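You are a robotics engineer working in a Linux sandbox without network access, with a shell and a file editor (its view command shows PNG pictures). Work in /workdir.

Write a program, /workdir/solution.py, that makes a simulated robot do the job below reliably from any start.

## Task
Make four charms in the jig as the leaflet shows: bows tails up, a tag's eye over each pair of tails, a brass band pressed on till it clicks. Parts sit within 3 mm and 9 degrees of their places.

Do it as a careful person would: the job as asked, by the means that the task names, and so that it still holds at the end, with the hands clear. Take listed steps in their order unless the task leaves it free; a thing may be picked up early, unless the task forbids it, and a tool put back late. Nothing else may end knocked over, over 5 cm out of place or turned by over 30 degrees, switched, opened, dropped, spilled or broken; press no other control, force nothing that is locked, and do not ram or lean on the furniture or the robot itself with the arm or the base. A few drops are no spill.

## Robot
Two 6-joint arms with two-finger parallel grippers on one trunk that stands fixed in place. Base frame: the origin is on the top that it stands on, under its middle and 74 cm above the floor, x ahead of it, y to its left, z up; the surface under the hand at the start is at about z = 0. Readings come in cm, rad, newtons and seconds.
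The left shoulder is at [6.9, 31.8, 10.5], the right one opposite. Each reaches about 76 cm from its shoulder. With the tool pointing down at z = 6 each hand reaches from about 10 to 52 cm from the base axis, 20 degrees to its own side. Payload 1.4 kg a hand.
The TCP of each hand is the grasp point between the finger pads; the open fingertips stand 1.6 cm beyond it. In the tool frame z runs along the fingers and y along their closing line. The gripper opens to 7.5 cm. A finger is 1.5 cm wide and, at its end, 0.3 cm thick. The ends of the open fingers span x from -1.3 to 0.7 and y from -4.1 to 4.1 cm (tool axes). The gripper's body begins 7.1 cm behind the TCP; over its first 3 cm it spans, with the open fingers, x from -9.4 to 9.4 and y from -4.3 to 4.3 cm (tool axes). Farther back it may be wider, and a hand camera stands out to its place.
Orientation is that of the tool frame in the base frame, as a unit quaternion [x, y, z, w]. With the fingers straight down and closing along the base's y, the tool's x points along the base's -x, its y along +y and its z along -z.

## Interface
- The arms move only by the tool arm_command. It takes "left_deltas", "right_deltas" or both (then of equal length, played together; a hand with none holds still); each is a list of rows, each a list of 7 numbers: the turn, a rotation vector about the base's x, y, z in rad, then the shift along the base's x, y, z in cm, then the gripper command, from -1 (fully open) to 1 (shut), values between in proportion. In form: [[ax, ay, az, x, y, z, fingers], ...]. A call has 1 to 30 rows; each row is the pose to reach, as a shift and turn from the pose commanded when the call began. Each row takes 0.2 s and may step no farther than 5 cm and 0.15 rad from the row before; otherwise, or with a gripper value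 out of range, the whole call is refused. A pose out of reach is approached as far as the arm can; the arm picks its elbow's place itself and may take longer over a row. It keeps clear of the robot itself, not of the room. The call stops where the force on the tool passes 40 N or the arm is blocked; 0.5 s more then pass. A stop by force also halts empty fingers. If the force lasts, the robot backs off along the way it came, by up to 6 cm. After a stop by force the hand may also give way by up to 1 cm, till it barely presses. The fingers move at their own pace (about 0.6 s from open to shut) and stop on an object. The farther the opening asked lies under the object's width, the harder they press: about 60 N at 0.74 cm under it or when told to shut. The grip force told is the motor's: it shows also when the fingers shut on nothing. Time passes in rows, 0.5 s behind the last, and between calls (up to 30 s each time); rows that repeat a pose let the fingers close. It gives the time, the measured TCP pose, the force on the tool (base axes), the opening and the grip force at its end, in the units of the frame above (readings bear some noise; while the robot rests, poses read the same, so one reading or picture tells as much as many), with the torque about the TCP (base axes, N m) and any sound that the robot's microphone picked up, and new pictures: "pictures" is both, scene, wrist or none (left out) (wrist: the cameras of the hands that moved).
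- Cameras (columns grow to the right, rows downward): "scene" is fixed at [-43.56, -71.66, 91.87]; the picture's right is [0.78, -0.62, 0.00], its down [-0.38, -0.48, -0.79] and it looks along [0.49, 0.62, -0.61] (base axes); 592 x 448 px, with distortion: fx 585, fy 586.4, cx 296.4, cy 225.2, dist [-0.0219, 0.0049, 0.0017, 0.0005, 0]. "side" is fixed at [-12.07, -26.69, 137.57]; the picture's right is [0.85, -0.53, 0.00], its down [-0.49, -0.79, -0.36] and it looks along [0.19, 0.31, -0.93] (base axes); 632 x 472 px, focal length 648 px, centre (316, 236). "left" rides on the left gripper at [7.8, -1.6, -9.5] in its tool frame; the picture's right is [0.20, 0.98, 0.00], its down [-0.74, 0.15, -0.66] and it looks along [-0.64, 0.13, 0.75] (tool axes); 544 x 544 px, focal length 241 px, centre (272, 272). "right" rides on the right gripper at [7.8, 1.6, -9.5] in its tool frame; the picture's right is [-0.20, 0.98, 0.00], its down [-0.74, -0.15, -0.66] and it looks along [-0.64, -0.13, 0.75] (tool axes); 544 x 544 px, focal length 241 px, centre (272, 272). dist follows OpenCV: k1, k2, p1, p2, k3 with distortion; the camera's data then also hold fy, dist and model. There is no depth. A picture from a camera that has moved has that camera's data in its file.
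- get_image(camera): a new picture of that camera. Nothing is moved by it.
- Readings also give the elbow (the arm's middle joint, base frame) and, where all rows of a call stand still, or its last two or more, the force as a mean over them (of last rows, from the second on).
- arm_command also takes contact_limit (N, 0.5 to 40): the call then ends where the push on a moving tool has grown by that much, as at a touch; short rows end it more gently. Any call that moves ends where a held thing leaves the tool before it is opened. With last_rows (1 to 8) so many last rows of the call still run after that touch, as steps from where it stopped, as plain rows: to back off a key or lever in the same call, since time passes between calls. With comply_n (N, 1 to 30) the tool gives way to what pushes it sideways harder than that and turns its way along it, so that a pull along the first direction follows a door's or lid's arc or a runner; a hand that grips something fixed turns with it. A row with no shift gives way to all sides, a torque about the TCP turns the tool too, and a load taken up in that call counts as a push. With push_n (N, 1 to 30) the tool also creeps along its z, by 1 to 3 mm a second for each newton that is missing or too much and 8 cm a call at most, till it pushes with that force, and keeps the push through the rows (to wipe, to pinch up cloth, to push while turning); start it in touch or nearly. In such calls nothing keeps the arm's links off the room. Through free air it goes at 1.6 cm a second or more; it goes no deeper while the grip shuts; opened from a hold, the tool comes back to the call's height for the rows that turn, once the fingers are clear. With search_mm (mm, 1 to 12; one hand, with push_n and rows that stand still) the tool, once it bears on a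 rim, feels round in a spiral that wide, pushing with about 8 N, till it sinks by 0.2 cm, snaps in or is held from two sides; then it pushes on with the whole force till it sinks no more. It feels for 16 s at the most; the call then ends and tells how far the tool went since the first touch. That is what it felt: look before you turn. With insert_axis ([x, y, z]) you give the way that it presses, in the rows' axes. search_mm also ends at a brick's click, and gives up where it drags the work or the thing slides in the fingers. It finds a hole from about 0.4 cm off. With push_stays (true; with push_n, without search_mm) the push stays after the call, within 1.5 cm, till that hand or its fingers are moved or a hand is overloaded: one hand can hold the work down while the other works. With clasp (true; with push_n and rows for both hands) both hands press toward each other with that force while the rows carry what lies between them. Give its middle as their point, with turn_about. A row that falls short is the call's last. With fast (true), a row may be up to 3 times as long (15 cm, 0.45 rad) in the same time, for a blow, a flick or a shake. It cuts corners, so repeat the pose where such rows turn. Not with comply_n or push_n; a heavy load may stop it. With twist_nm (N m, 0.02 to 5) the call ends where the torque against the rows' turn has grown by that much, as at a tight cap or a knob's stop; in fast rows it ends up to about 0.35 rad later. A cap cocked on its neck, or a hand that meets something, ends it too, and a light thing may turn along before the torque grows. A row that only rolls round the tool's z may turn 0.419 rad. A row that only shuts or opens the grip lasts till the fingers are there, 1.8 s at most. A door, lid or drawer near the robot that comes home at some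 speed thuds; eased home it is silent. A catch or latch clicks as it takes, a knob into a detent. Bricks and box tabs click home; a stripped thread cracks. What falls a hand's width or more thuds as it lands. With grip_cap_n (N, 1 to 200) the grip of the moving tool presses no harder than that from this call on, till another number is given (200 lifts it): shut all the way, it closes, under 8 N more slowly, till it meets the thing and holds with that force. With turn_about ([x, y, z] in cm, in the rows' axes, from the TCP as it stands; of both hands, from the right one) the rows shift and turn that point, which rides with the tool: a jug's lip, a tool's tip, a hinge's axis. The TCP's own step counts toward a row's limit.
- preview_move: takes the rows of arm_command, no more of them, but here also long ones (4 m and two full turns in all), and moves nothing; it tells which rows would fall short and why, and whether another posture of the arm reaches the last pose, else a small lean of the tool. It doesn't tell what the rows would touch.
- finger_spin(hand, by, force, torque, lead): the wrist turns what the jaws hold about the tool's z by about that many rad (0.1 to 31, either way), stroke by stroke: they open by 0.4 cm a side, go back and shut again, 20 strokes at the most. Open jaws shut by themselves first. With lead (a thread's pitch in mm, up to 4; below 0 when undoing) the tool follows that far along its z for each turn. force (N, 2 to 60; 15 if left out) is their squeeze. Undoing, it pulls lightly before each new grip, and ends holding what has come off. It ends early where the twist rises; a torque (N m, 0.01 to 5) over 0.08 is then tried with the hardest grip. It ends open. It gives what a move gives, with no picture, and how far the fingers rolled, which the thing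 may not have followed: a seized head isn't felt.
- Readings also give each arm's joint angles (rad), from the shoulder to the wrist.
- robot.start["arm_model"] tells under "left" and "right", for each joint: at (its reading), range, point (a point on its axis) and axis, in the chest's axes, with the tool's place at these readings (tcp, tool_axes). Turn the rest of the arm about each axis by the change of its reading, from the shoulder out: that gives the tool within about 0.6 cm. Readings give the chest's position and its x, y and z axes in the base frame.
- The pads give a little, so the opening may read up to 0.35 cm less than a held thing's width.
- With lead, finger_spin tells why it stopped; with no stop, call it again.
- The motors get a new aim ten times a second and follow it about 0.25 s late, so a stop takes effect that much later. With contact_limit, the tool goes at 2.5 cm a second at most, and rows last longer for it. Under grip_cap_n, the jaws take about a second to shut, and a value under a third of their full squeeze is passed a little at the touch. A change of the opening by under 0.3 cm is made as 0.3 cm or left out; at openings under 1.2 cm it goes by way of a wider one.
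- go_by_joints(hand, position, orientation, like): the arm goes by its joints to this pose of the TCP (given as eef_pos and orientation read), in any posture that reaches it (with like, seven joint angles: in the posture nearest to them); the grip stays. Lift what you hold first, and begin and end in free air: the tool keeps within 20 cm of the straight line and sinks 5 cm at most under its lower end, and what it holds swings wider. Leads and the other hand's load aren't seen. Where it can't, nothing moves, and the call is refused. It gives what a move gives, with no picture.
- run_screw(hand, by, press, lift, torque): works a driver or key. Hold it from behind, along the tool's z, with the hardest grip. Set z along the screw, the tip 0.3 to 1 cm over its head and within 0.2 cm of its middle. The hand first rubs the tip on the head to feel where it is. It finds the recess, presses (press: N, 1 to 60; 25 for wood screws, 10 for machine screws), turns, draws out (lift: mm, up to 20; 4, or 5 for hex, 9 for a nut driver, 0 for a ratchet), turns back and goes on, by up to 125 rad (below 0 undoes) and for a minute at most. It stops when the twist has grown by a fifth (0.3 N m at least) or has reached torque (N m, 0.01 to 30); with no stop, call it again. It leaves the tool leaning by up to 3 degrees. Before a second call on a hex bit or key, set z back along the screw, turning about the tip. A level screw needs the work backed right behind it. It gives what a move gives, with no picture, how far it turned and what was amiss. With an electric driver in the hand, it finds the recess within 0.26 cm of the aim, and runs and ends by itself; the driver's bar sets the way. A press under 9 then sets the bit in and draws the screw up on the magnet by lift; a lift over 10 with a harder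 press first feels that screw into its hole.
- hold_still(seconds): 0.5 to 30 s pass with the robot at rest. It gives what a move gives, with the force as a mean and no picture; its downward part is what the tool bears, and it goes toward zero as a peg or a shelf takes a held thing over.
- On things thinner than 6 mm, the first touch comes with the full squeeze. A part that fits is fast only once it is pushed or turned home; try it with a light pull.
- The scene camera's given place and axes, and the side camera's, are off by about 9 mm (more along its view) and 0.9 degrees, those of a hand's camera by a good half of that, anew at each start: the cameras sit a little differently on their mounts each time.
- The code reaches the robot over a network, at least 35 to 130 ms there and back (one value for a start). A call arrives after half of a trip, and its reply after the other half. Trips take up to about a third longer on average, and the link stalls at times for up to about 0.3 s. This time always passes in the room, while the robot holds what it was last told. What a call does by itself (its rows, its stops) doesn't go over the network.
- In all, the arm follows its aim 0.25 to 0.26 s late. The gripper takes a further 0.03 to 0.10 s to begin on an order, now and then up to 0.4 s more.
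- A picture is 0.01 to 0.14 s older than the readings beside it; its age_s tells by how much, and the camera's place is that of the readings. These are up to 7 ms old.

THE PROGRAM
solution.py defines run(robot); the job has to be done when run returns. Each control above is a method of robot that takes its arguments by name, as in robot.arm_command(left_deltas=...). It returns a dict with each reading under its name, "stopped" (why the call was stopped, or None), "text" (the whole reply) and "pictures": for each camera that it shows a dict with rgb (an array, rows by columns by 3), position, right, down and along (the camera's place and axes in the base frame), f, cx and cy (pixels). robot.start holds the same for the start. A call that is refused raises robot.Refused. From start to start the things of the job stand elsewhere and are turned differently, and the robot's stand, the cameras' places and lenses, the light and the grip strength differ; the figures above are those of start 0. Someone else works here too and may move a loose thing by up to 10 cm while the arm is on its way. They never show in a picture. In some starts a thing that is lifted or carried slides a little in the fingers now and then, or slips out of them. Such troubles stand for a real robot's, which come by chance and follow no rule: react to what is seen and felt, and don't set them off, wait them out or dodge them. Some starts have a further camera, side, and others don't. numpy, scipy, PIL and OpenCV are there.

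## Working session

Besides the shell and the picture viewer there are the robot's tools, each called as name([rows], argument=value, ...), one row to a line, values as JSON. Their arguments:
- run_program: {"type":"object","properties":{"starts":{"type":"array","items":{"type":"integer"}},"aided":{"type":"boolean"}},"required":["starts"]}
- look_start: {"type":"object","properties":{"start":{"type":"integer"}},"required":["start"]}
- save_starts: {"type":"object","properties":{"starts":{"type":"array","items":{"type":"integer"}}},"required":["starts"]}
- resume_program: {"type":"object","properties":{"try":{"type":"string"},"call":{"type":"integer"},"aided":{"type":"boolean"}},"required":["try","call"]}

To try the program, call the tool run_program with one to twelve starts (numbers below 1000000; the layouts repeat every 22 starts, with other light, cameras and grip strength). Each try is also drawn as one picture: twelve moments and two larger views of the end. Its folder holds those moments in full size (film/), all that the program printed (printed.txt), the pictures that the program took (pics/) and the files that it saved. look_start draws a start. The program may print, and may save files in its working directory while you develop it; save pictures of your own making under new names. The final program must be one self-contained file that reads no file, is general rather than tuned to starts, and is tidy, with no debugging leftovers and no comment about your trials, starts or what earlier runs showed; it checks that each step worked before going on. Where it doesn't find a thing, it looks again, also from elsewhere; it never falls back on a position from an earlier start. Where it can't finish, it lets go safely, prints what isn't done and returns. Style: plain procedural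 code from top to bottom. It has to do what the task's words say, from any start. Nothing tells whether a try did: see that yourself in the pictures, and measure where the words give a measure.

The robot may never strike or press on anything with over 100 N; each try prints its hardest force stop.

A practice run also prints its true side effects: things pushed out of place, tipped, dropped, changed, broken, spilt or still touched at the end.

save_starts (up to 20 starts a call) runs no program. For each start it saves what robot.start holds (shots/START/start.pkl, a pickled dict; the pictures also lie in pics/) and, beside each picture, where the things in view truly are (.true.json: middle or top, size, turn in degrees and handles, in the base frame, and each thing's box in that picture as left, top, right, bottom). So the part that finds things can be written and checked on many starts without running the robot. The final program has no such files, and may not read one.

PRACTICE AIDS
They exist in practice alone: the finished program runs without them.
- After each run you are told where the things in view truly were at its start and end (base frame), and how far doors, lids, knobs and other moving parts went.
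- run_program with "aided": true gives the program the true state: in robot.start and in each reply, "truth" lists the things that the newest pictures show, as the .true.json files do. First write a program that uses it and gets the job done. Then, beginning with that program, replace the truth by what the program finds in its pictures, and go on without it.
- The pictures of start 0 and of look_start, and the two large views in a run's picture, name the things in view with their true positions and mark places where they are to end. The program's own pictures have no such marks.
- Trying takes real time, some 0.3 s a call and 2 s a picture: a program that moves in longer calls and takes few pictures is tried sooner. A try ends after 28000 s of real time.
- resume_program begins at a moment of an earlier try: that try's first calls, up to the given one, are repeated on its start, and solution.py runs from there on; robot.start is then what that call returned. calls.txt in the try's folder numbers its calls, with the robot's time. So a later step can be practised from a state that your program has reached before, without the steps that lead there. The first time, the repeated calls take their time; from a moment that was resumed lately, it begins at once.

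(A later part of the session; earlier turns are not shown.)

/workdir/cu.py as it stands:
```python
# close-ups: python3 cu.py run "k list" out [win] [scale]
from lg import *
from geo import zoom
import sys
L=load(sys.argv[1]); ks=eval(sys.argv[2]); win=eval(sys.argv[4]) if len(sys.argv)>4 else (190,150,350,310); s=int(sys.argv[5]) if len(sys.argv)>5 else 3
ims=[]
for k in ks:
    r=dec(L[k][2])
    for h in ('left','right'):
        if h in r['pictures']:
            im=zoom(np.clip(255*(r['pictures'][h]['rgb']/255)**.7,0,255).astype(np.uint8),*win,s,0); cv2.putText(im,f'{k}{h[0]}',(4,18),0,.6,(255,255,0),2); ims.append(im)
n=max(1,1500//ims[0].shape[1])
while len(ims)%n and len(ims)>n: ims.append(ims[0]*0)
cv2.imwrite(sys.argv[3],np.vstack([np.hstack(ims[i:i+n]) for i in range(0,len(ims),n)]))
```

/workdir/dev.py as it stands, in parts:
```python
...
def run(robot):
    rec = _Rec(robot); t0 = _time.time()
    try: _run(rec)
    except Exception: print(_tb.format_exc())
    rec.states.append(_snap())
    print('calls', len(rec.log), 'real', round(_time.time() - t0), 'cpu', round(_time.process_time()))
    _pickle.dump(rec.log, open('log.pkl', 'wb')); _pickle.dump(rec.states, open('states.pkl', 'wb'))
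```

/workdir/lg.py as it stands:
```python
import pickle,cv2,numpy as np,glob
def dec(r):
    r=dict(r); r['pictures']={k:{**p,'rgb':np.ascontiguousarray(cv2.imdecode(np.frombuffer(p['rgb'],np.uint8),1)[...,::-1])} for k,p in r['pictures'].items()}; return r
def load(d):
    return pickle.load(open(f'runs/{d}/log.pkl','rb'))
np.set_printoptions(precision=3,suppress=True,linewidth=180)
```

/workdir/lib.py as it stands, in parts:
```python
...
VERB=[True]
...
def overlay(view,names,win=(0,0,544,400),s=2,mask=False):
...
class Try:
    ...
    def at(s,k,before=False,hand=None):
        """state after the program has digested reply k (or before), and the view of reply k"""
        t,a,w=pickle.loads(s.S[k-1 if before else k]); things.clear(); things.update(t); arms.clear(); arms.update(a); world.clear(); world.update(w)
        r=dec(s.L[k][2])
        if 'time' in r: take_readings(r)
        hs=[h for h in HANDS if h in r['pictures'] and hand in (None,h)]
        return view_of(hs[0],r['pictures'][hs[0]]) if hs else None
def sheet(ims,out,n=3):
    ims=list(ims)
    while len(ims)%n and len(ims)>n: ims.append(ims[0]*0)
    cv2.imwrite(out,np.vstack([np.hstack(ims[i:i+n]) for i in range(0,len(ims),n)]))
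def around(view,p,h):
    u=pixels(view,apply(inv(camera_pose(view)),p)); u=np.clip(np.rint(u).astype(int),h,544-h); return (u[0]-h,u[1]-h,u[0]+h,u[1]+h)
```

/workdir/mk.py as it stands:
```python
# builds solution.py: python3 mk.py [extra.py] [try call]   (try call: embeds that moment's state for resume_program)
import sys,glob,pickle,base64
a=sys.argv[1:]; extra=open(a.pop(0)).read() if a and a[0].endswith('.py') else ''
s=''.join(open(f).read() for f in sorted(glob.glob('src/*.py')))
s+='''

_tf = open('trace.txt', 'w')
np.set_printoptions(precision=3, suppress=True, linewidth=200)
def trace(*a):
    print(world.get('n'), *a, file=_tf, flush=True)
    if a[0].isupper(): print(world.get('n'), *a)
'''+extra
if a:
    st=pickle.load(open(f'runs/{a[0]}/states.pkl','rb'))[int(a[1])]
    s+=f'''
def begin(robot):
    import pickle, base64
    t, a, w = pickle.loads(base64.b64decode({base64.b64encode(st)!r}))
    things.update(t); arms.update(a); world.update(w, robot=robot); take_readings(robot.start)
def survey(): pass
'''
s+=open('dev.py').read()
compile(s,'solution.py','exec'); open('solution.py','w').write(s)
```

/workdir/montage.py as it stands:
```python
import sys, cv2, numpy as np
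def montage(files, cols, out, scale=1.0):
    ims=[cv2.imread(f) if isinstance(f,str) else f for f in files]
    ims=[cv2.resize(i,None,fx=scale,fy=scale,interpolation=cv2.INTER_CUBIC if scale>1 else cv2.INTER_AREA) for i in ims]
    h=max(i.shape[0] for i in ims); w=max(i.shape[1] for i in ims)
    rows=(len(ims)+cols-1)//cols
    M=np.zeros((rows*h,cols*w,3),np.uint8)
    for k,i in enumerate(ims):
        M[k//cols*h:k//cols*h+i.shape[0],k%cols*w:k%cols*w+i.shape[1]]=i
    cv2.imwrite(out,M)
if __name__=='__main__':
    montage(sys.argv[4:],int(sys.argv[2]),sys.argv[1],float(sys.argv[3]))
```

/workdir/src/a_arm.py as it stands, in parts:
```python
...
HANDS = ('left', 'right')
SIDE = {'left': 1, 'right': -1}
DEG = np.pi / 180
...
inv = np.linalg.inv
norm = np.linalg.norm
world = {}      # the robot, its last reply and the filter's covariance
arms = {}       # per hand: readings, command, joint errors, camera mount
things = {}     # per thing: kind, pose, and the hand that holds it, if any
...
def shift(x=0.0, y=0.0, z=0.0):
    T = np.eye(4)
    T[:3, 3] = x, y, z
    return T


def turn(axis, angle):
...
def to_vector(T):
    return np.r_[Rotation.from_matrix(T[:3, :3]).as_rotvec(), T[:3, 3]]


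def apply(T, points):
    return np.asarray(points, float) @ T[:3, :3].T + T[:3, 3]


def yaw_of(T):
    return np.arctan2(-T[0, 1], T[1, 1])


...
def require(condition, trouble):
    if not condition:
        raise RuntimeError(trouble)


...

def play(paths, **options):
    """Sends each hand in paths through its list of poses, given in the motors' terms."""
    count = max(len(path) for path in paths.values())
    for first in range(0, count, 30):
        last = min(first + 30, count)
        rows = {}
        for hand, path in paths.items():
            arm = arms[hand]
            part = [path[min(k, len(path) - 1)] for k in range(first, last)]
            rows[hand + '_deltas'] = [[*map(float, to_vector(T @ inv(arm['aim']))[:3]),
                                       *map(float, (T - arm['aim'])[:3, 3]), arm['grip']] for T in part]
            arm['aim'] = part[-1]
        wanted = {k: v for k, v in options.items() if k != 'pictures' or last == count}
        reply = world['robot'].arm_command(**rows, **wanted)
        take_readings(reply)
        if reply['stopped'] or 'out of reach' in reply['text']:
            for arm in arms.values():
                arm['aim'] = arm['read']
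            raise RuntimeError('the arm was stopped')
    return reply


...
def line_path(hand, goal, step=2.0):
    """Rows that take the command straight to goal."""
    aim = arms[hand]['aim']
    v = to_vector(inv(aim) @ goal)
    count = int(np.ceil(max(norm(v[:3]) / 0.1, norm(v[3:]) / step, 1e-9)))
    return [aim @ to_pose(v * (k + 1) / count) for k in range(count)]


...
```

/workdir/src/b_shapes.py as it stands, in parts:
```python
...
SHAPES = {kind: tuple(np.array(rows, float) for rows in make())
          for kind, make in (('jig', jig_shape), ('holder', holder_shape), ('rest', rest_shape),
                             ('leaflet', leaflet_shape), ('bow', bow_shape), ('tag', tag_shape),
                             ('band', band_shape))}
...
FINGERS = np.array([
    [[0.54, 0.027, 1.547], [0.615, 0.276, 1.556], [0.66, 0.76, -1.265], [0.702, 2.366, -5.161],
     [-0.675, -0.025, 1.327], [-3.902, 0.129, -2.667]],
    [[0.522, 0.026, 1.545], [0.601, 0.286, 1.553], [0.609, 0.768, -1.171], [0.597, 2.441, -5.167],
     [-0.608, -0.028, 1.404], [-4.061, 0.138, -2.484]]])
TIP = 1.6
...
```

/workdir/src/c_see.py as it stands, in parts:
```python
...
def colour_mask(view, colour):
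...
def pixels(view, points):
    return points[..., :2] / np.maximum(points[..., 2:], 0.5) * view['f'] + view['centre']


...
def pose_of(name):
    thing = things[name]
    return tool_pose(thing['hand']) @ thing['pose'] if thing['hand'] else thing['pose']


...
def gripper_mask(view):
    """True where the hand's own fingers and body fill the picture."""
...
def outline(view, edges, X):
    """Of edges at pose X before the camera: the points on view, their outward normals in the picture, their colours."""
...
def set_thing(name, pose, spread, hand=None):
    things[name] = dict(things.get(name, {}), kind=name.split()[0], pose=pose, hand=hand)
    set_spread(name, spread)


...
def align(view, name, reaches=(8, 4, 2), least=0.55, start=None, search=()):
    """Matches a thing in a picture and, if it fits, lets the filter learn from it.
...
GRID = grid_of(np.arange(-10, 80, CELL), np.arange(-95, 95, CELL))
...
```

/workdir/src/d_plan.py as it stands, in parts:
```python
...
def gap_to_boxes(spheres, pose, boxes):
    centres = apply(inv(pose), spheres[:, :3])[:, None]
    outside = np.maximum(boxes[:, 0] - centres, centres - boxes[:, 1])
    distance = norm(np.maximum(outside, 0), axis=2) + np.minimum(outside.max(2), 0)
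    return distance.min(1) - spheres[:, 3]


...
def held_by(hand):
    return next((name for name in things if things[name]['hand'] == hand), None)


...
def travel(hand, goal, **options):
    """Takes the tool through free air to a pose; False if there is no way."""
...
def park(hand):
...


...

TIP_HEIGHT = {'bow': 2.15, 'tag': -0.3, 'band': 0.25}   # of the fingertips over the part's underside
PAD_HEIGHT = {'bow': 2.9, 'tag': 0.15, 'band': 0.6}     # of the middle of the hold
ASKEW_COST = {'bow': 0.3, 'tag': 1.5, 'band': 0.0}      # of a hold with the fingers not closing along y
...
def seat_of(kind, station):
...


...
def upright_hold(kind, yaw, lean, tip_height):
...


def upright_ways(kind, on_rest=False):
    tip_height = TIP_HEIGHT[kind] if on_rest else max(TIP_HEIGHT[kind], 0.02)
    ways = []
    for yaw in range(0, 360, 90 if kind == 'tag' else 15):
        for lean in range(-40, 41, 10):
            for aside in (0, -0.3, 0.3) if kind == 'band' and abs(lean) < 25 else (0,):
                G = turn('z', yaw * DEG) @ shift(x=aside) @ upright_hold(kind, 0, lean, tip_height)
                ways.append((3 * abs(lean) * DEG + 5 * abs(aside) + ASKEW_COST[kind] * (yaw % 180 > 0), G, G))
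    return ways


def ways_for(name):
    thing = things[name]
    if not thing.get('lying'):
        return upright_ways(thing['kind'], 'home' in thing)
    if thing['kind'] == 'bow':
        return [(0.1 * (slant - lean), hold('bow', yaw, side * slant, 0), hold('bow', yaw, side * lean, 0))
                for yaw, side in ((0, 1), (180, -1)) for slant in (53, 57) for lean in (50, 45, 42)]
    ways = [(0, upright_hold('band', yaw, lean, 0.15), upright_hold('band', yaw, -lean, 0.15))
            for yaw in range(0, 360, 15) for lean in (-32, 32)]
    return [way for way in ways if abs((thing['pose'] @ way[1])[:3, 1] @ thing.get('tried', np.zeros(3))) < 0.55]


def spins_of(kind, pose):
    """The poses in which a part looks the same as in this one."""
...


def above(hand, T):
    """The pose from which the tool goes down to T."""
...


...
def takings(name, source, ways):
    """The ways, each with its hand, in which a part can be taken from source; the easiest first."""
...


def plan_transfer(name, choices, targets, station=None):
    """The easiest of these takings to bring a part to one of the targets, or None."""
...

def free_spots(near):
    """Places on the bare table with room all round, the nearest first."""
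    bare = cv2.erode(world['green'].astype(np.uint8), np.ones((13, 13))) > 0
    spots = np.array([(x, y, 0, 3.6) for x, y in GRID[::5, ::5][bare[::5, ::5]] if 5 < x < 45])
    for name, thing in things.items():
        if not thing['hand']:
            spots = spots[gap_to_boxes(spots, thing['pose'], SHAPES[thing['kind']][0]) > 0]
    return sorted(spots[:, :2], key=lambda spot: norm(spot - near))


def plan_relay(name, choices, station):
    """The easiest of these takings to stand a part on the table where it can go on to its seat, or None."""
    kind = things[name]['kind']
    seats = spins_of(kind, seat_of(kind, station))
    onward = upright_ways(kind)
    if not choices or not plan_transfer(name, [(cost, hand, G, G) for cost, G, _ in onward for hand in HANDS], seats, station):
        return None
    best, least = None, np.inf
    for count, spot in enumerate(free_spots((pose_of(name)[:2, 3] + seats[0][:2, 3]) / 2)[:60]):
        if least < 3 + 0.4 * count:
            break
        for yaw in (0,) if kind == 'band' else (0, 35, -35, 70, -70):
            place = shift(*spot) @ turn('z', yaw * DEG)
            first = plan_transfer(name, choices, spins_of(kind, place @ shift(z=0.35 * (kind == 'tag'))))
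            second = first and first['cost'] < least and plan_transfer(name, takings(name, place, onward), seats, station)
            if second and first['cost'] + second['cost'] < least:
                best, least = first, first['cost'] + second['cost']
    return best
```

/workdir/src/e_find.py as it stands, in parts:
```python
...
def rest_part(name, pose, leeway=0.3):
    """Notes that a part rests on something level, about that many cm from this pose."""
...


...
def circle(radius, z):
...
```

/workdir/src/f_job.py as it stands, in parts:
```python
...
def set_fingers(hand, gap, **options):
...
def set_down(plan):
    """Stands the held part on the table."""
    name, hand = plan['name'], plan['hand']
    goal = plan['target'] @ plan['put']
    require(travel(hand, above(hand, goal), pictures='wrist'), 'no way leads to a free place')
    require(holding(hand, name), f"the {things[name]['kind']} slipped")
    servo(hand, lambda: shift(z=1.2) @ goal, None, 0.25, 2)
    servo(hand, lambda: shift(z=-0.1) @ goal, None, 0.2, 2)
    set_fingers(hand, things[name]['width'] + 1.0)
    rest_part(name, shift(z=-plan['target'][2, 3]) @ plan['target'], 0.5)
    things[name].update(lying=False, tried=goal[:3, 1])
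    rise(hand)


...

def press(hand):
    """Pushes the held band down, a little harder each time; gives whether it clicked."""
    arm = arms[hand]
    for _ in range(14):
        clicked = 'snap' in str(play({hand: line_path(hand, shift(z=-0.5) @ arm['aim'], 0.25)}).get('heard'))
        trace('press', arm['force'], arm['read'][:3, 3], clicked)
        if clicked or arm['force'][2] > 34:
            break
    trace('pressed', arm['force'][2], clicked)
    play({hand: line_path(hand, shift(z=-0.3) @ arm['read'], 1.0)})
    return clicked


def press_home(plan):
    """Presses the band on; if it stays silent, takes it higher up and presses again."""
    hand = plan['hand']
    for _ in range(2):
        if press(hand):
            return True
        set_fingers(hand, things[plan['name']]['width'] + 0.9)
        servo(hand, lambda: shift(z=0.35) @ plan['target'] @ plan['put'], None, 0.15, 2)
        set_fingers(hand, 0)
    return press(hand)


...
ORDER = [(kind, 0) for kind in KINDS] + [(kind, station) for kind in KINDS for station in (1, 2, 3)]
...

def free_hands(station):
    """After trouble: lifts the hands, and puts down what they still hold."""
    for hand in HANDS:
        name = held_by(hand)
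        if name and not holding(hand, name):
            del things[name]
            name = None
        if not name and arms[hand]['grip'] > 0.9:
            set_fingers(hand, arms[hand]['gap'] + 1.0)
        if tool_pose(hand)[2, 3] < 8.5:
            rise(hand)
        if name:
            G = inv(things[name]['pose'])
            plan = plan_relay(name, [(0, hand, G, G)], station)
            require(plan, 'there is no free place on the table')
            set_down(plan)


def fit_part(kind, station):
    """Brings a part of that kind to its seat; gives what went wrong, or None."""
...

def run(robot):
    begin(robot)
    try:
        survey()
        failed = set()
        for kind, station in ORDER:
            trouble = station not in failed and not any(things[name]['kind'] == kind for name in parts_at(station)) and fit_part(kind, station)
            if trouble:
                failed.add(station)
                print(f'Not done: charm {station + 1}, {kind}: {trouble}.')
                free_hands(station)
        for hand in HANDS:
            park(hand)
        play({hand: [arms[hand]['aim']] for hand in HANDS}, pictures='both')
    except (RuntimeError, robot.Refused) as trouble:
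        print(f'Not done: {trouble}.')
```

```bash
cd /workdir && cat > t13.py <<'EOF'
from lib import *
VERB[0]=False
ims=[]
for d,ks in (('015_start10',[(228,'band 14'),(232,'band 14'),(248,'band 14'),(292,'band 13'),(213,'band 15'),(320,'band 14')]),):
    T=Try(d)
    for k,n in ks:
        v=T.at(k); h=v['hand']; 
        win=around(v,pose_of(n)[:3,3],30)
        im=overlay(v,[n],win,8)
        for c,side in zip(FINGERS,(-SIDE[h],SIDE[h])):
            for u in pixels(v,apply(inv(arms[h]['mount']),(c+[0,v['gap']/2,0])*[1,side,1]))[:2]: cv2.circle(im,tuple(((u+.5-win[:2])*8).astype(int)),3,(0,255,0),-1)
        ims.append(im)
        if things[n]['hand']:
            P0=things[n]['pose'].copy(); set_thing(n,P0,(.03,.03,.03,.2,.2,.2),h); ok=align(v,n,(6,3,2),.4)
            G=inv(things[n]['pose']); print(k,ok,to_vector(inv(P0)@things[n]['pose']).round(2),'corner height',apply(G,[[.58,.6,1.55],[-.62,.6,1.37]])[:,2].round(2),'planned',apply(inv(P0),[[.58,.6,1.55],[-.62,.6,1.37]])[:,2].round(2))
sheet(ims,'v/a.png',3)
EOF
python3 t13.py
```

```text
228 True [-0.02 -0.02 -0.   -0.17  0.21  0.42] corner height [-0.19  0.54] planned [0.23 0.98]
232 True [ 0.04  0.04 -0.   -0.13 -0.04  0.26] corner height [-0.04  0.76] planned [0.23 0.98]
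248 True [-0.07 -0.04 -0.    0.08 -0.01  0.15] corner height [0.12 0.8 ] planned [0.23 0.98]
292 True [ 0.01 -0.01  0.   -0.03  0.15  0.12] corner height [-0.08  0.5 ] planned [0.05 0.62]
213 True [-0.04 -0.01 -0.    0.    0.02  0.01] corner height [0.12 0.24] planned [0.1  0.27]
320 True [-0.02 -0.08  0.   -0.25  0.03  0.48] corner height [-0.29 -0.2 ] planned [0.19 0.37]
```

View /workdir/v/a.png

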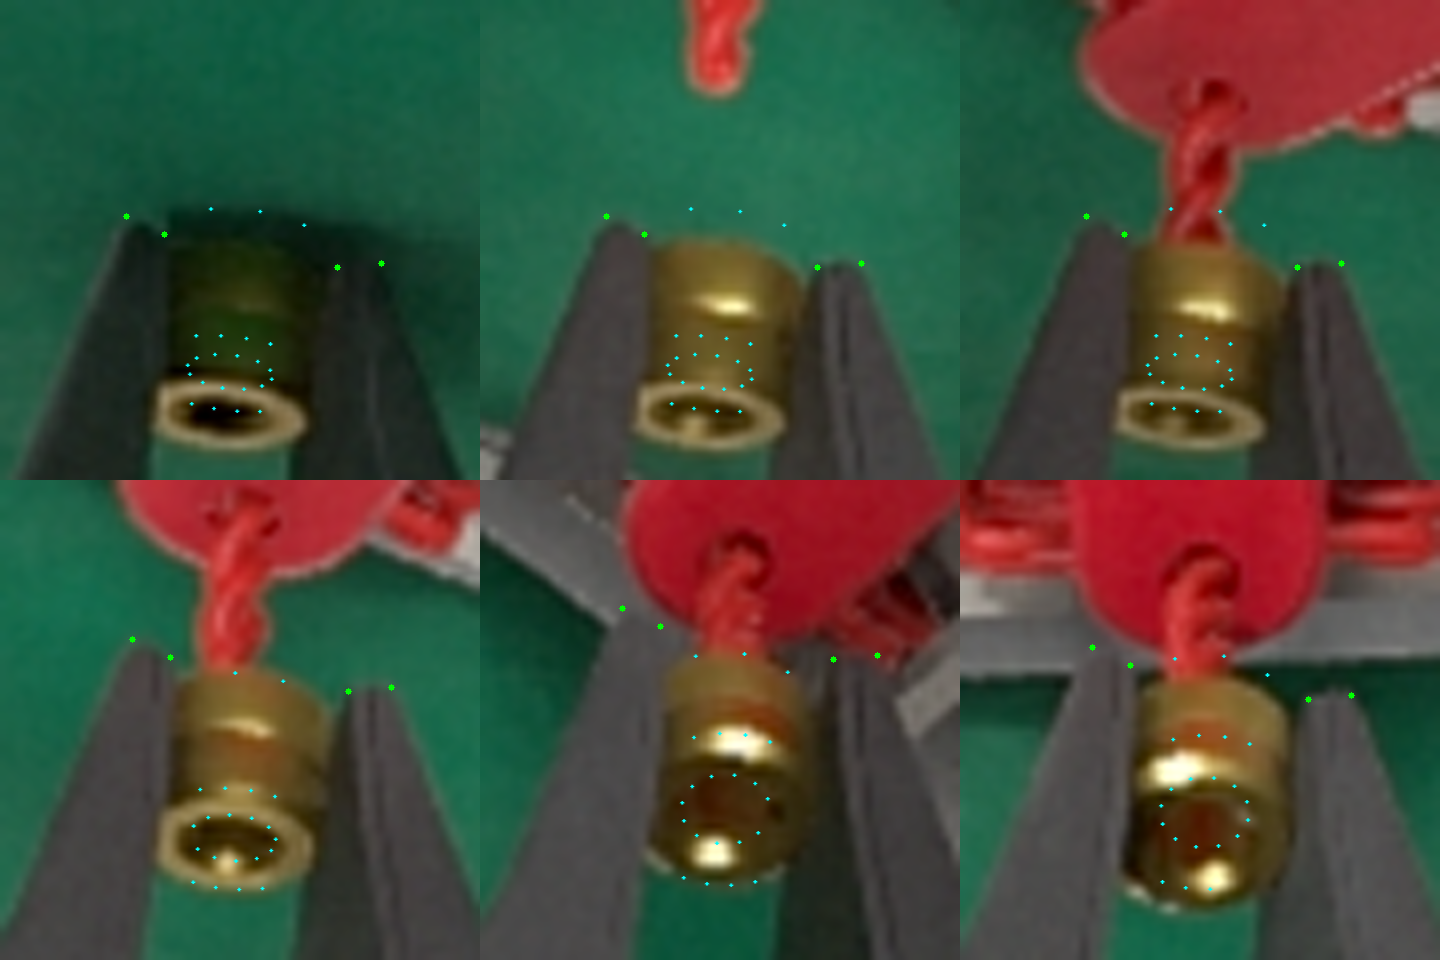

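```bash
cd /workdir && awk '($1>=223 && $1<=229)||($1>=304 && $1<=311)' runs/015_start10/trace.txt | cut -c1-200; cat > t13.py <<'EOF'
from lib import *
VERB[0]=False
ims=[]
T=Try('015_start10')
for k in (224,225,226,227,305,306,307,310):
    v=T.at(k); h=v['hand']; n='band 14'
    win=around(v,pose_of(n)[:3,3],30)
    im=overlay(v,[n],win,6); cv2.putText(im,str(k),(4,18),0,.6,(255,255,0),2); ims.append(im)
sheet(ims,'v/a.png',4)
EOF
python3 t13.py
```

```text
223 align jig 284 0.76 2.8 [-0.     0.002 -0.003 -0.147 -0.012  0.111] [0.001 0.003 0.001 0.006 0.009 0.018]
223 align holder 136 0.82 2.1 [ 0.002  0.002 -0.     0.02   0.002  0.042] [0.001 0.002 0.002 0.016 0.017 0.014]
223 align band 15 34 0.26 1.4 [ 0.    -0.001 -0.    -0.017  0.018 -0.   ] [0.004 0.004 0.02  0.014 0.014 0.024]
223 result band 15 True [ 0.    -0.    -0.     0.014 -0.011  0.002]
223 plan band 14 2 left 2.1957145766896944 [ 0.25  -0.433 -0.866] [17.429 21.536  2.889]
223 travel left [ 24.814 -16.214  10.5  ] 1
224 align rest 0 0.0 0.0 [0. 0. 0. 0. 0. 0.] [0.009 0.005 0.005 0.179 0.257 0.173]
224 align band 14 42 0.81 1.9 [-0.007 -0.003 -0.    -0.048  0.033  0.333] [0.005 0.005 0.06  0.071 0.097 0.115]
225 align rest 0 0.0 0.0 [0. 0. 0. 0. 0. 0.] [0.007 0.005 0.005 0.155 0.199 0.151]
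225 align band 14 42 0.76 3.3 [-0.002 -0.001  0.001  0.027  0.264  0.16 ] [0.005 0.005 0.06  0.052 0.066 0.069]
225 miss [-0.052 -0.194 -0.009] [-1.4  3.5 -0.6] ['band 14']
225 bore band 14 0.16379194
226 align rest 0 0.0 0.0 [0. 0. 0. 0. 0. 0.] [0.007 0.005 0.005 0.146 0.185 0.139]
226 align band 14 42 0.79 0.6 [-0.003 -0.     0.     0.039  0.003  0.117] [0.005 0.005 0.06  0.049 0.063 0.049]
226 miss [-0.063 -0.11  -0.055] [-1.9  4.4  0. ] ['band 14']
227 align rest 9 0.44 0.4 [-0.001 -0.001  0.003  0.049 -0.035  0.002] [0.006 0.004 0.003 0.034 0.155 0.124]
227 align band 14 42 0.69 5.1 [ 0.001 -0.001  0.002  0.102  0.241 -0.053] [0.005 0.005 0.06  0.052 0.067 0.037]
227 miss [-0.067 -0.045 -0.095] [-3.7  7.4 -1.7] ['band 14']
228 align rest 9 1.0 2.5 [-0.003  0.004  0.001 -0.131 -0.109  0.044] [0.003 0.003 0.003 0.025 0.07  0.096]
228 closed band 14 1.05 [-0.002 -0.002 -0.002 -0.009  0.133 -0.08 ]
304 align jig 153 0.94 1.6 [ 0.003 -0.002 -0.002  0.035  0.037 -0.076] [0.002 0.003 0.001 0.006 0.012 0.034]
304 align rest 17 1.0 0.4 [-0.     0.     0.     0.022 -0.005  0.021] [0.003 0.003 0.002 0.017 0.02  0.034]
304 align band 14 42 0.67 0.1 [-0.001 -0.    -0.     0.071 -0.033 -0.003] [0.004 0.004 0.06  0.02  0.012 0.04 ]
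304 REPLAN band 14
304 plan band 14 3 left 0.4503151797866999 [ 0. -0. -1.] [17.347 14.924  2.895]
304 travel left [25.027 20.015 10.5  ] 1
305 align jig 148 0.95 2.9 [ 0.001 -0.     0.003 -0.06  -0.01   0.03 ] [0.002 0.003 0.001 0.005 0.01  0.03 ]
305 align rest 17 1.0 2.7 [ 0.     0.     0.001  0.077 -0.008  0.013] [0.003 0.003 0.002 0.017 0.018 0.032]
305 align band 14 42 0.74 0.1 [-0.    -0.    -0.     0.045 -0.06  -0.001] [0.004 0.004 0.06  0.017 0.011 0.036]
306 align jig 113 0.88 3.3 [ 0.001  0.     0.003 -0.045 -0.077 -0.107] [0.002 0.003 0.001 0.005 0.011 0.032]
306 align rest 0 0.0 0.0 [0. 0. 0. 0. 0. 0.] [0.003 0.003 0.003 0.06  0.021 0.054]
306 align band 14 42 0.71 1.1 [-0.     0.     0.001 -0.005  0.026 -0.014] [0.004 0.004 0.06  0.017 0.01  0.031]
306 miss [ 0.02   0.006 -0.151] [ 0.1 -1.1  1.1] ['jig', 'band 14']
306 bore band 14 0.16729747
307 align jig 104 0.77 2.1 [ 0.001 -0.    -0.     0.022  0.03  -0.102] [0.002 0.003 0.    0.005 0.008 0.023]
307 align rest 0 0.0 0.0 [0. 0. 0. 0. 0. 0.] [0.003 0.003 0.003 0.058 0.019 0.054]
307 align band 14 42 0.71 0.4 [-0.    -0.001  0.    -0.005  0.003 -0.014] [0.004 0.004 0.06  0.016 0.009 0.025]
307 miss [-0.104  0.042 -0.215] [-0.1 -0.6  0.6] ['jig', 'band 14']
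308 align jig 88 0.72 1.9 [-0.001  0.003  0.002 -0.036  0.035  0.036] [0.003 0.003 0.001 0.005 0.007 0.019]
308 align rest 0 0.0 0.0 [0. 0. 0. 0. 0. 0.] [0.004 0.006 0.004 0.169 0.097 0.118]
308 align band 14 42 0.74 1.5 [ 0.001 -0.001  0.001  0.011  0.067 -0.046] [0.004 0.005 0.06  0.038 0.014 0.048]
308 miss [-0.224  0.078 -0.213] [-2.8  0.8 -0.5] ['band 14']
309 align jig 88 0.68 2.1 [-0.001  0.002  0.    -0.042  0.008  0.09 ] [0.003 0.003 0.001 0.005 0.007 0.02 ]
309 align rest 0 0.0 0.0 [0. 0. 0. 0. 0. 0.] [0.004 0.004 0.004 0.119 0.061 0.094]
309 align band 14 42 0.76 0.8 [-0.    -0.002  0.     0.041 -0.    -0.035] [0.004 0.005 0.06  0.036 0.014 0.046]
309 miss [-0.236  0.13  -0.179] [-1.1  0.1 -0.5] ['band 14']
310 align jig 82 0.73 6.1 [-0.001  0.004 -0.    -0.08   0.015  0.152] [0.003 0.003 0.001 0.005 0.008 0.022]
310 align rest 0 0.0 0.0 [0. 0. 0. 0. 0. 0.] [0.004 0.004 0.004 0.122 0.063 0.094]
310 align band 14 42 0.74 0.4 [-0.    -0.002  0.     0.026  0.001 -0.021] [0.004 0.005 0.06  0.034 0.013 0.044]
310 miss [-0.077  0.034 -0.146] [-0.3  0.  -0.3] ['band 14']
311 align jig 79 0.76 7.6 [-0.002  0.006 -0.    -0.119 -0.007  0.143] [0.003 0.003 0.001 0.005 0.012 0.029]
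311 align rest 0 0.0 0.0 [0. 0. 0. 0. 0. 0.] [0.004 0.004 0.004 0.127 0.066 0.095]
311 closed band 14 1.08 [ 0.002  0.002  0.003  0.052  0.044 -0.112]
```

View /workdir/v/a.png

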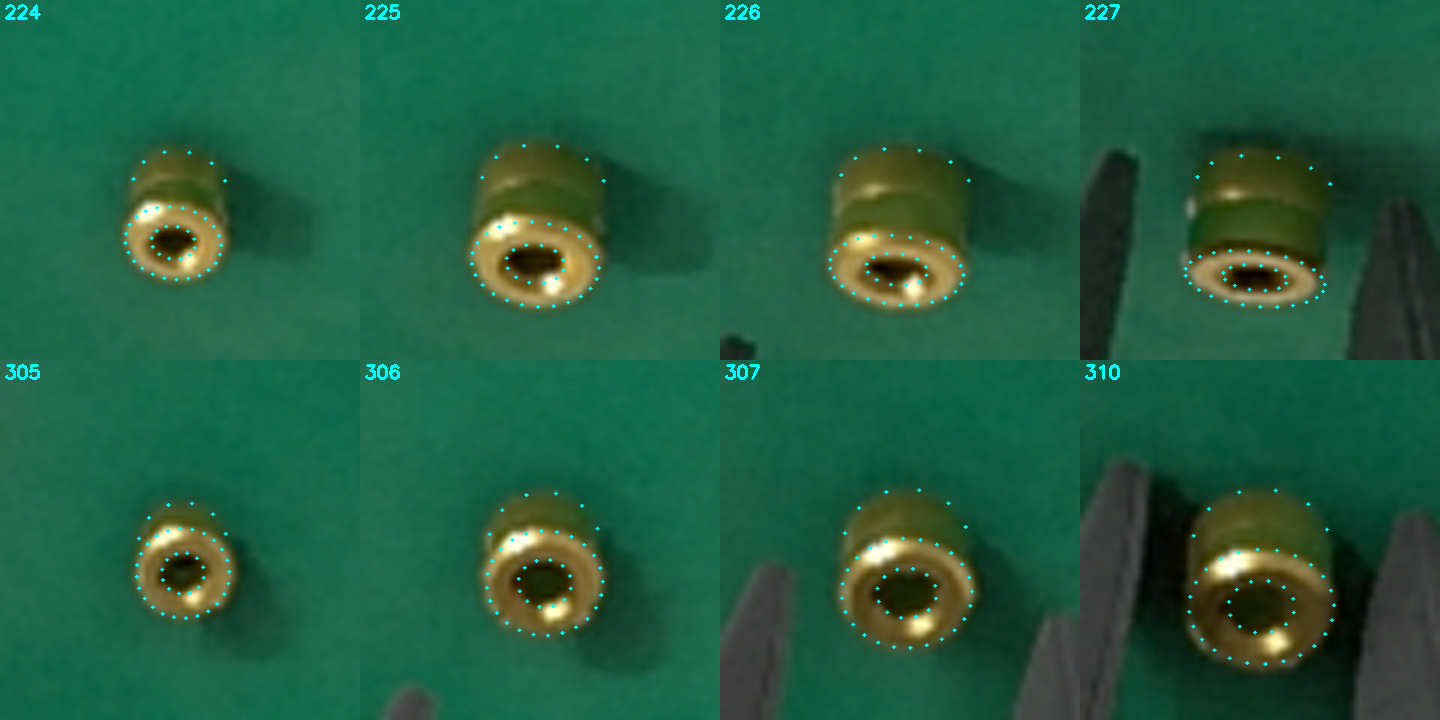

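```bash
cd /workdir && cat > t13.py <<'EOF'
from lib import *
import sys
VERB[0]=False
for d in sys.argv[1:]:
  T=Try(d); o=[]
  for k,(m,kw,r) in enumerate(T.L):
    if 'grip_cap_n' in kw:
        v=T.at(k); h=v['hand']; n=held_by(h)
        if not n or n[:4]!='band': continue
        zs=[]
        for j in (k-1,k):
            c=[np.array(t['centre']) for t in T.L[j][2]['truth'] if 'brass' in t['name'] and 'centre' in t]
            p=pose_of(n)[:3,3]; zs.append(min(c,key=lambda c:norm(c-p))[2] if c else -1)
        dz=r[h+'_eef_pos'][2]-T.L[k-1][2][h+'_eef_pos'][2]
        v=T.at(k+2); X=inv(arms[h]['mount'])@things[n]['pose']
        c0=apply(X,[0,0,.5]); 
        m=colour_mask(v,'brass')&~gripper_mask(v); u=pixels(v,c0); w=m[int(u[1])-25:int(u[1])+25,int(u[0])-6:int(u[0])+6]; rows=np.flatnonzero(w.sum(1)>4)
        P,N,C=outline(v,SHAPES['band'][1],X); uv=pixels(v,apply(X,P))
        off=((rows.min()+rows.max())/2+int(u[1])-25-(uv[:,1].min()+uv[:,1].max())/2)*c0[2]/v['f'] if len(rows) else np.nan
        G=inv(things[n]['pose'])
        o.append('z%.1f>%.1f dz%.2f up%.2f tip%.2f l%.0f|'%(*zs,dz,off,apply(G,[[.58,.6,1.55],[-.62,.6,1.37]])[:,2].min(),np.degrees(np.arccos(-G[2,2]))))
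  print(d,*o)
EOF
python3 t13.py 015_start10 015_start19 015_start21 015_start1 2>&1 | cut -c1-300
```

```text
015_start10 z0.5>0.5 dz-0.18 up0.08 tip0.26 l0| z0.5>0.5 dz-0.04 up-0.01 tip0.10 l0| z0.5>0.5 dz0.01 up0.19 tip0.23 l30| z0.5>0.5 dz-0.02 up-0.06 tip0.05 l20| z0.5>0.6 dz0.04 up0.12 tip0.19 l0|
015_start19 z1.3>1.3 dz0.00 up0.05 tip0.21 l20| z1.3>1.3 dz-0.03 up0.06 tip0.13 l0| z0.5>0.5 dz-0.06 up-0.06 tip0.20 l0| z0.5>0.5 dz-0.03 up0.08 tip0.20 l0| z0.5>0.5 dz-0.02 up-0.01 tip0.13 l1| z0.5>0.5 dz0.01 up0.09 tip0.30 l0|
015_start21 z0.6>0.6 dz-0.05 up-0.32 tip0.30 l32| z0.5>0.5 dz-0.04 up0.13 tip0.34 l0| z0.5>0.5 dz0.01 up0.19 tip0.24 l0| z0.5>0.5 dz-0.06 up-0.01 tip0.39 l21| z0.5>0.5 dz-0.01 up0.06 tip0.34 l10|
015_start1 z0.5>0.5 dz-0.08 up-0.02 tip0.25 l0|
```

```bash
cd /workdir && grep -v " align " runs/015_start21/trace.txt | awk '$1>=186 && $1<=214' | cut -c1-150; python3 tru.py 015_start21 "[195,199,200,201,202,203,204,205,208,209]" "tag 7" | cut -c1-150;  python3 cu.py 015_start21 "[201,202,203,204,208,210]" v/a.png "(180,130,360,310)" 2
```

```text
186 track True [ 0.032 -0.034  1.303] 0.10244099006452284
186 down tag 8 1.0 [0.021 0.019 0.132] [0.9 0.4 0.7]
187 track True [ 0.019 -0.036  1.302] 0.10103730196731352
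187 down tag 8 0.4 [ 0.028 -0.049 -0.047] [-2.5 -6.3  0.6]
188 track True [ 0.021 -0.034  1.302] 0.10400020229261112
188 down tag 8 0 [ 0.012 -0.046  0.353] [-2.8 -4.   1.7]
191 result tag 8 True [ 0.     0.005  0.028  0.055 -0.029 -0.012]
191 plan tag 7 3 right 0.4495375691798037 [ 0.  0. -1.] [23.693  5.302  2.622]
191 travel right [ 27.717 -18.916  10.5  ] 1
193 miss [-0.045  0.002  0.034] [0.5 0.8 1.8] ['rest', 'tag 7']
194 miss [-0.006 -0.01  -0.101] [ 0.5 -0.1  0.6] ['rest', 'tag 7']
195 miss [-0.007  0.014 -0.029] [-4.5 -1.5 -0.4] ['rest', 'tag 7']
196 closed tag 7 1.68 [-0.     0.    -0.    -0.028 -0.062 -0.109]
198 travel right [23.68   5.308 10.5  ] 1
199 track True [-0.009 -0.014  1.182] 0.035031738474547644
200 miss [-0.059  0.081 -0.219] [2.  3.9 1.6] ['jig', 'rest']
200 track True [-0.038 -0.031  1.18 ] 0.014864355684729257
201 miss [ 0.022  0.018 -0.017] [3.7 6.  1.3] ['jig', 'rest']
202 track True [-0.041 -0.037  1.192] 0.012731734740965488
202 down tag 7 1.95 [0.083 0.11  0.229] [0.  0.4 0.5]
203 track True [-0.047 -0.035  1.191] -0.011965942710902724
203 down tag 7 1.6 [0.093 0.132 0.484] [ 0.  -2.5  1.8]
204 track True [-0.071 -0.027  1.187] -0.13090727576269418
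204 down tag 7 1.0 [0.119 0.274 0.891] [0.3 1.  2.2]
204 BLOCKED tag 7 1.0 [0.119 0.274 0.891] -0.01 0.13
205 track True [-0.084 -0.026  1.196] -0.19805428545077686
206 miss [ 0.236  0.148 -0.037] [-3.1 -3.9 -2. ] ['jig', 'rest']
207 miss [0.033 0.025 0.063] [-5.7 -5.  -3.7] ['jig', 'rest']
207 track True [-0.094 -0.033  1.222] -0.20673433074929654
208 miss [-0.088 -0.186 -0.184] [0.4 1.9 0.9] ['jig', 'rest']
209 miss [0.124 0.098 0.051] [4.  6.1 1.2] ['jig', 'rest']
210 miss [0.106 0.04  0.018] [2.5 3.2 0.5] ['jig', 'rest']
211 miss [0.051 0.028 0.058] [-1.5 -1.1  0. ] ['jig', 'rest']
212 track True [-0.104 -0.03   1.226] -0.20716097844093778
212 down tag 7 1.95 [0.141 0.102 0.278] [-0.2 -0.3  0.9]
213 track True [-0.099 -0.024  1.219] -0.20623080388969914
213 down tag 7 1.6 [-0.029 -0.105 -0.239] [1.9 2.6 0.4]
214 track True [-0.093 -0.021  1.206] -0.20327532474000262
214 down tag 7 1.0 [0.049 0.118 0.159] [-1.6 -2.   0.6]
195 est [ 27.75 -18.91   2.01] 14 true [28.7, -19.1, 2.0] 13.0 0 F  ax 
199 est [24.21  5.31  9.27] 1 true [25.5, 5.2, 9.3] 0.0 1 F [4.3 3.7 1.6] ax [ 0.  0. -1.]
200 est [23.69  5.37  6.03] 1 true [25.0, 5.3, 6.0] 0.0 1 F [2.  3.9 1.6] ax [-0.01 -0.01 -1.  ]
201 est [23.73  5.31  5.24] 1 true [25.0, 5.1, 5.2] 0.0 1 F [3.7 6.  1.3] ax [ 0. -0. -1.]
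202 est [23.79  5.4   4.98] 1 true [25.0, 5.2, 5.0] 0.0 1 F [0.  0.4 0.5] ax [ 0.  0. -1.]
203 est [23.8   5.42  4.84] 1 true [25.0, 5.3, 4.8] 1.0 2 F [ 0.  -2.5  1.8] ax [ 0.  0. -1.]
204 est [23.82  5.55  4.42] 1 true [25.1, 5.4, 4.4] 0.0 10 F [0.3 1.  2.2] ax [ 0.01  0.02 -1.  ]
205 est [23.53  5.18  5.07] 1 true [24.9, 5.1, 5.0] 0.0 13 F [-0.7 -1.8 -0.1] ax [-0.01 -0.01 -1.  ]
208 est [23.62  5.1   5.03] 1 true [24.9, 5.0, 5.1] 0.0 2 F [0.4 1.9 0.9] ax [-0.21 -0.01 -0.98]
209 est [23.83  5.38  5.26] 1 true [25.1, 5.3, 5.3] 0.0 2 F [4.  6.1 1.2] ax [-0.2   0.   -0.98]
```

View /workdir/v/a.png

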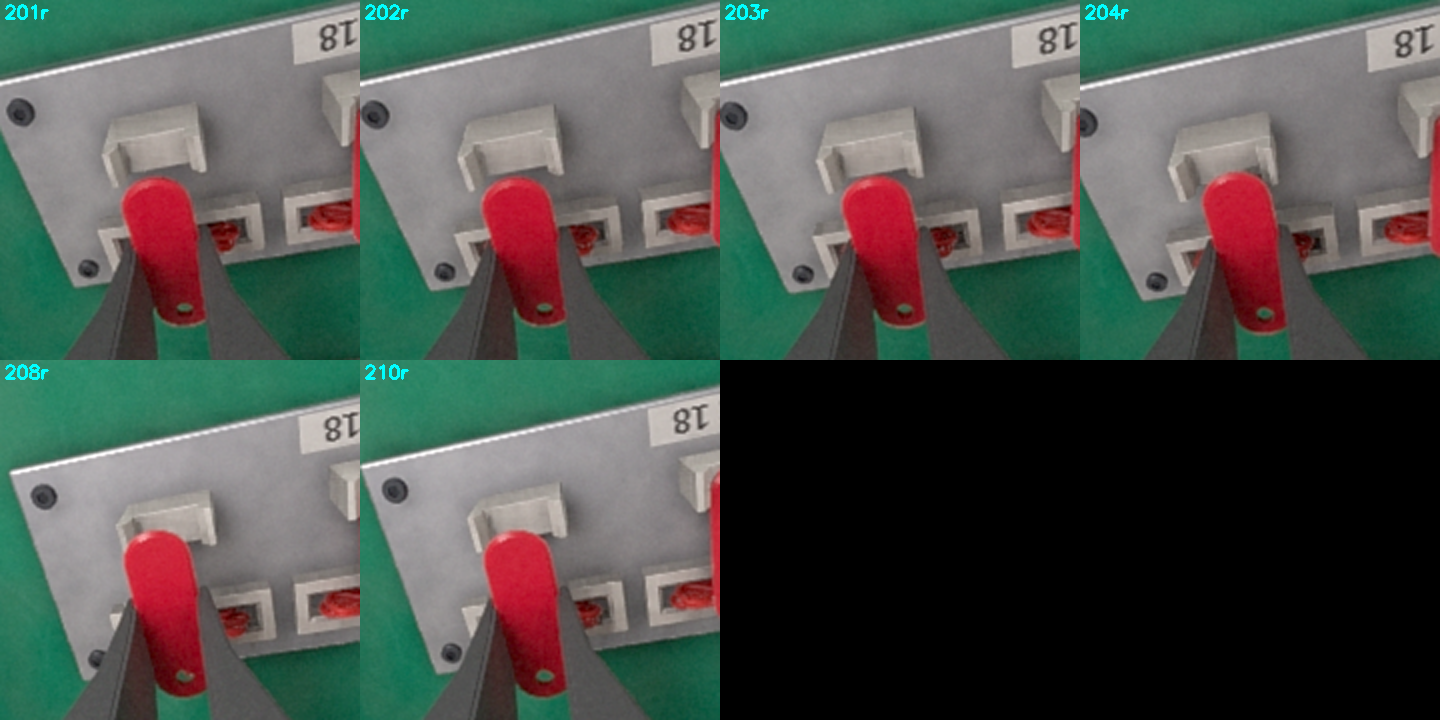

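```bash
cd /workdir && python3 - <<'EOF'
p='src/d_plan.py'; s=open(p).read()
s=s.replace("TIP_HEIGHT = {'bow': 2.15, 'tag': -0.3, 'band': 0.25}   #","TIP_HEIGHT = {'bow': 2.15, 'tag': -0.3, 'band': 0.4}    #")
s=s.replace("PAD_HEIGHT = {'bow': 2.9, 'tag': 0.15, 'band': 0.6}     #","PAD_HEIGHT = {'bow': 2.9, 'tag': 0.15, 'band': 0.7}     #")
s=s.replace('''    tip_height = TIP_HEIGHT[kind] if on_rest else max(TIP_HEIGHT[kind], 0.02)
    ways = []
    for yaw in range(0, 360, 90 if kind == 'tag' else 15):
''','''    ways = []
    for yaw in range(0, 360, 90 if kind == 'tag' else 15):
        tip_height = max(TIP_HEIGHT[kind], 0.02 if not on_rest else -0.1 if yaw % 180 else -0.3)
''')
s=s.replace("upright_hold('band', yaw, lean, 0.15), upright_hold('band', yaw, -lean, 0.15))","upright_hold('band', yaw, lean, 0.15), upright_hold('band', yaw, -lean, 0.15))")
a=s.index("def free_spots(near):")
s=s[:a]+'''def free_spots(near):
    """Places on the bare table with room all round, the nearest first."""
    bare = cv2.erode(world['green'].astype(np.uint8), np.ones((13, 13))) > 0
    spots = np.array([(x, y, 0, 3.6) for x, y in GRID[::5, ::5][bare[::5, ::5]] if 5 < x < 45]).reshape(-1, 4)
    for name, thing in things.items():
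        if not thing['hand']:
            spots = spots[gap_to_boxes(spots, thing['pose'], SHAPES[thing['kind']][0]) > 0]
    return sorted(spots[:, :2], key=lambda spot: norm(spot - near))[:60]


def plan_set_down(name, choices, station=None):
    """The easiest of these takings to stand a part on the table, or None.

    With a station, the place is one from which the part can go on to its seat there.
    """
    kind = things[name]['kind']
    onward = upright_ways(kind)
    seats = [pose_of(name)] if station is None else spins_of(kind, seat_of(kind, station))
    any_hold = [(cost, hand, G, G) for cost, G, _ in onward for hand in HANDS]
    if not choices or (station is not None and not plan_transfer(name, any_hold, seats, station)):
        return None
    best, least = None, np.inf
    for count, spot in enumerate(free_spots((pose_of(name) + seats[0])[:2, 3] / 2)):
        for yaw in ((0,) if kind == 'band' else (0, 35, -35, 70, -70)) if least > 3 + 0.4 * count else ():
            place = shift(*spot) @ turn('z', yaw * DEG)
            first = plan_transfer(name, choices, spins_of(kind, place @ shift(z=0.7 * (kind == 'tag'))))
            cost = first['cost'] if first else np.inf
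            if cost < least and station is not None:
                second = plan_transfer(name, takings(name, place, onward), seats, station)
                cost += second['cost'] if second else np.inf
            if cost < least:
                best, least = dict(first, place=place), cost
    return best
'''
open(p,'w').write(s)

p='src/f_job.py'; s=open(p).read()
s=s.replace('plan_relay','plan_set_down')
s=s.replace('''    goal = plan['target'] @ plan['put']
    require(travel(hand, above(hand, goal), pictures='wrist'), 'no way leads to a free place')
''','''    goal = plan['target'] @ plan['put']
    fingertips = apply(goal, [(-0.6, 0, TIP), (0.6, 0, TIP)])[:, 2].min()
    goal = shift(z=-min(plan['target'][2, 3], fingertips)) @ goal
    require(travel(hand, above(hand, goal), pictures='wrist'), 'no way leads to a free place')
''')
s=s.replace("rest_part(name, shift(z=-plan['target'][2, 3]) @ plan['target'], 0.5)","rest_part(name, plan['place'], 0.5)")
a=s.index("def press(hand):"); b=s.index("def press_home(plan):")
s=s[:a]+'''def press(hand):
    """Pushes the held band down, a little harder each time; gives whether it clicked."""
    arm = arms[hand]
    for _ in range(16):
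        step = 0.5 if arm['force'][2] < 24 else 0.25
        reply = play({hand: line_path(hand, shift(z=-step) @ arm['aim'], step / 2)}, may_stop=True)
        clicked = 'snap' in str(reply.get('heard'))
        trace('press', arm['force'], arm['read'][:3, 3], clicked)
        if clicked or reply['stopped'] or arm['force'][2] > 34:
            break
    trace('pressed', arm['force'][2], clicked)
    play({hand: line_path(hand, shift(z=-0.3) @ arm['read'], 1.0)})
    return clicked


'''+s[b:]
s=s.replace('''        if press(hand):
            return True
        set_fingers(hand, things''','''        if press(hand):
            return True
        trace('SILENT')
        set_fingers(hand, things''')
s=s.replace("shift(z=0.35) @ plan['target'] @ plan['put']","shift(z=0.3) @ seat_of('band', plan['station']) @ spin @ plan['put']")
s=s.replace('''    hand = plan['hand']
    for _ in range(2):
''','''    hand = plan['hand']
    spin = turn('z', yaw_of(inv(pose_of('jig')) @ plan['target']))
    for _ in range(2):
''')
s=s.replace('''            G = inv(things[name]['pose'])
            plan = plan_set_down(name, [(0, hand, G, G)], station)
            require(plan, 'there is no free place on the table')
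''','''            choices = [(0, hand, *[inv(things[name]['pose'])] * 2)]
            plan = plan_set_down(name, choices, station) or plan_set_down(name, choices)
            require(plan, 'there is no free place on the table')
''')
a=s.index("def run(robot):")
s=s[:a]+'''def run(robot):
    begin(robot)
    todo = list(ORDER)
    try:
        survey()
        for kind, station in ORDER:
            if not any(step[1] == station for step in todo[:todo.index((kind, station))]):
                trouble = fit_part(kind, station)
                if trouble:
                    print(f'Charm {station + 1} has no {kind}: {trouble}.')
                    free_hands()
                else:
                    todo.remove((kind, station))
        for hand in HANDS:
            park(hand)
    except (RuntimeError, robot.Refused) as trouble:
        print(f'Stopped: {trouble}.')
    if todo:
        print('Not done: ' + ', '.join(f'the {kind} of charm {station + 1}' for kind, station in todo) + '.')
'''
s=s.replace("def free_hands(station):","def free_hands(station=None):")
open(p,'w').write(s)

p='src/a_arm.py'; s=open(p).read()
s=s.replace("def play(paths, **options):","def play(paths, may_stop=False, **options):")
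s=s.replace("""            raise RuntimeError('the arm was stopped')
""","""            require(may_stop, 'the arm was stopped')
            break
""")
open(p,'w').write(s)
p='dev.py'; s=open(p).read()
s=s.replace("    except Exception: print(_tb.format_exc())\n","    except Exception: print(_tb.format_exc())\n    try: rec.arm_command(left_deltas=[[0,0,0,0,0,0,arms['left']['grip']]], pictures='both')\n    except Exception: pass\n")
open(p,'w').write(s)
EOF
sed -i 's/plan_relay/plan_set_down/g; s/rest_part(p\[.name.\],p\[.target.\])/rest_part(p["name"],p["place"])/; s/shift(z=-p\[.target.\]\[2,3\])@p\[.target.\]/p["place"]/' t9.py; python3 mk.py && (export OMP_NUM_THREADS=1; python3 t9.py 1 19 & python3 t9.py 21 16; wait) | cut -c1-220
```

```text
1 3 bo0:l0.2 ta0:l0.5 ba0:l0.3 bo1:l0.2 bo2:l0.3 bo3:l0.7 ta1:l3.3E ta2:r1.1 ta3:r0.4 ba1:l0.3 ba2:r1.3 ba3:- 11s
21 4 clr l0.8>(15,17,150) bo0:l0.2 ta0:l0.9 ba0:l0.3 bo1:l0.2 bo2:l0.3 bo3:l0.6 ta1:l3.4E ta2:r1.0 ta3:r0.4 ba1:l0.3 ba2:r1.3 ba3:l1.1 15s
16 4 clr r2.3>(35,-15,14) bo0:l0.4 ta0:r0.5 ba0:r0.3 bo1:r0.4 bo2:r0.8 bo3:r2.3 ta1:r0.5 ta2:r0.5 ta3:r0.6 ba1:r0.3 ba2:r0.3 ba3:r0.3 15s
19 4 clr l2.6>(32,15,-14) clr l0.6>(32,10,105) bo0:l0.2 ta0:l1.0 ba0:l0.3 bo1:l0.2 bo2:l0.3 bo3:l0.6 ta1:l2.5 ta2:r1.2 ta3:r0.5 ba1:l0.3 ba2:l0.4 ba3:l0.5 22s
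```

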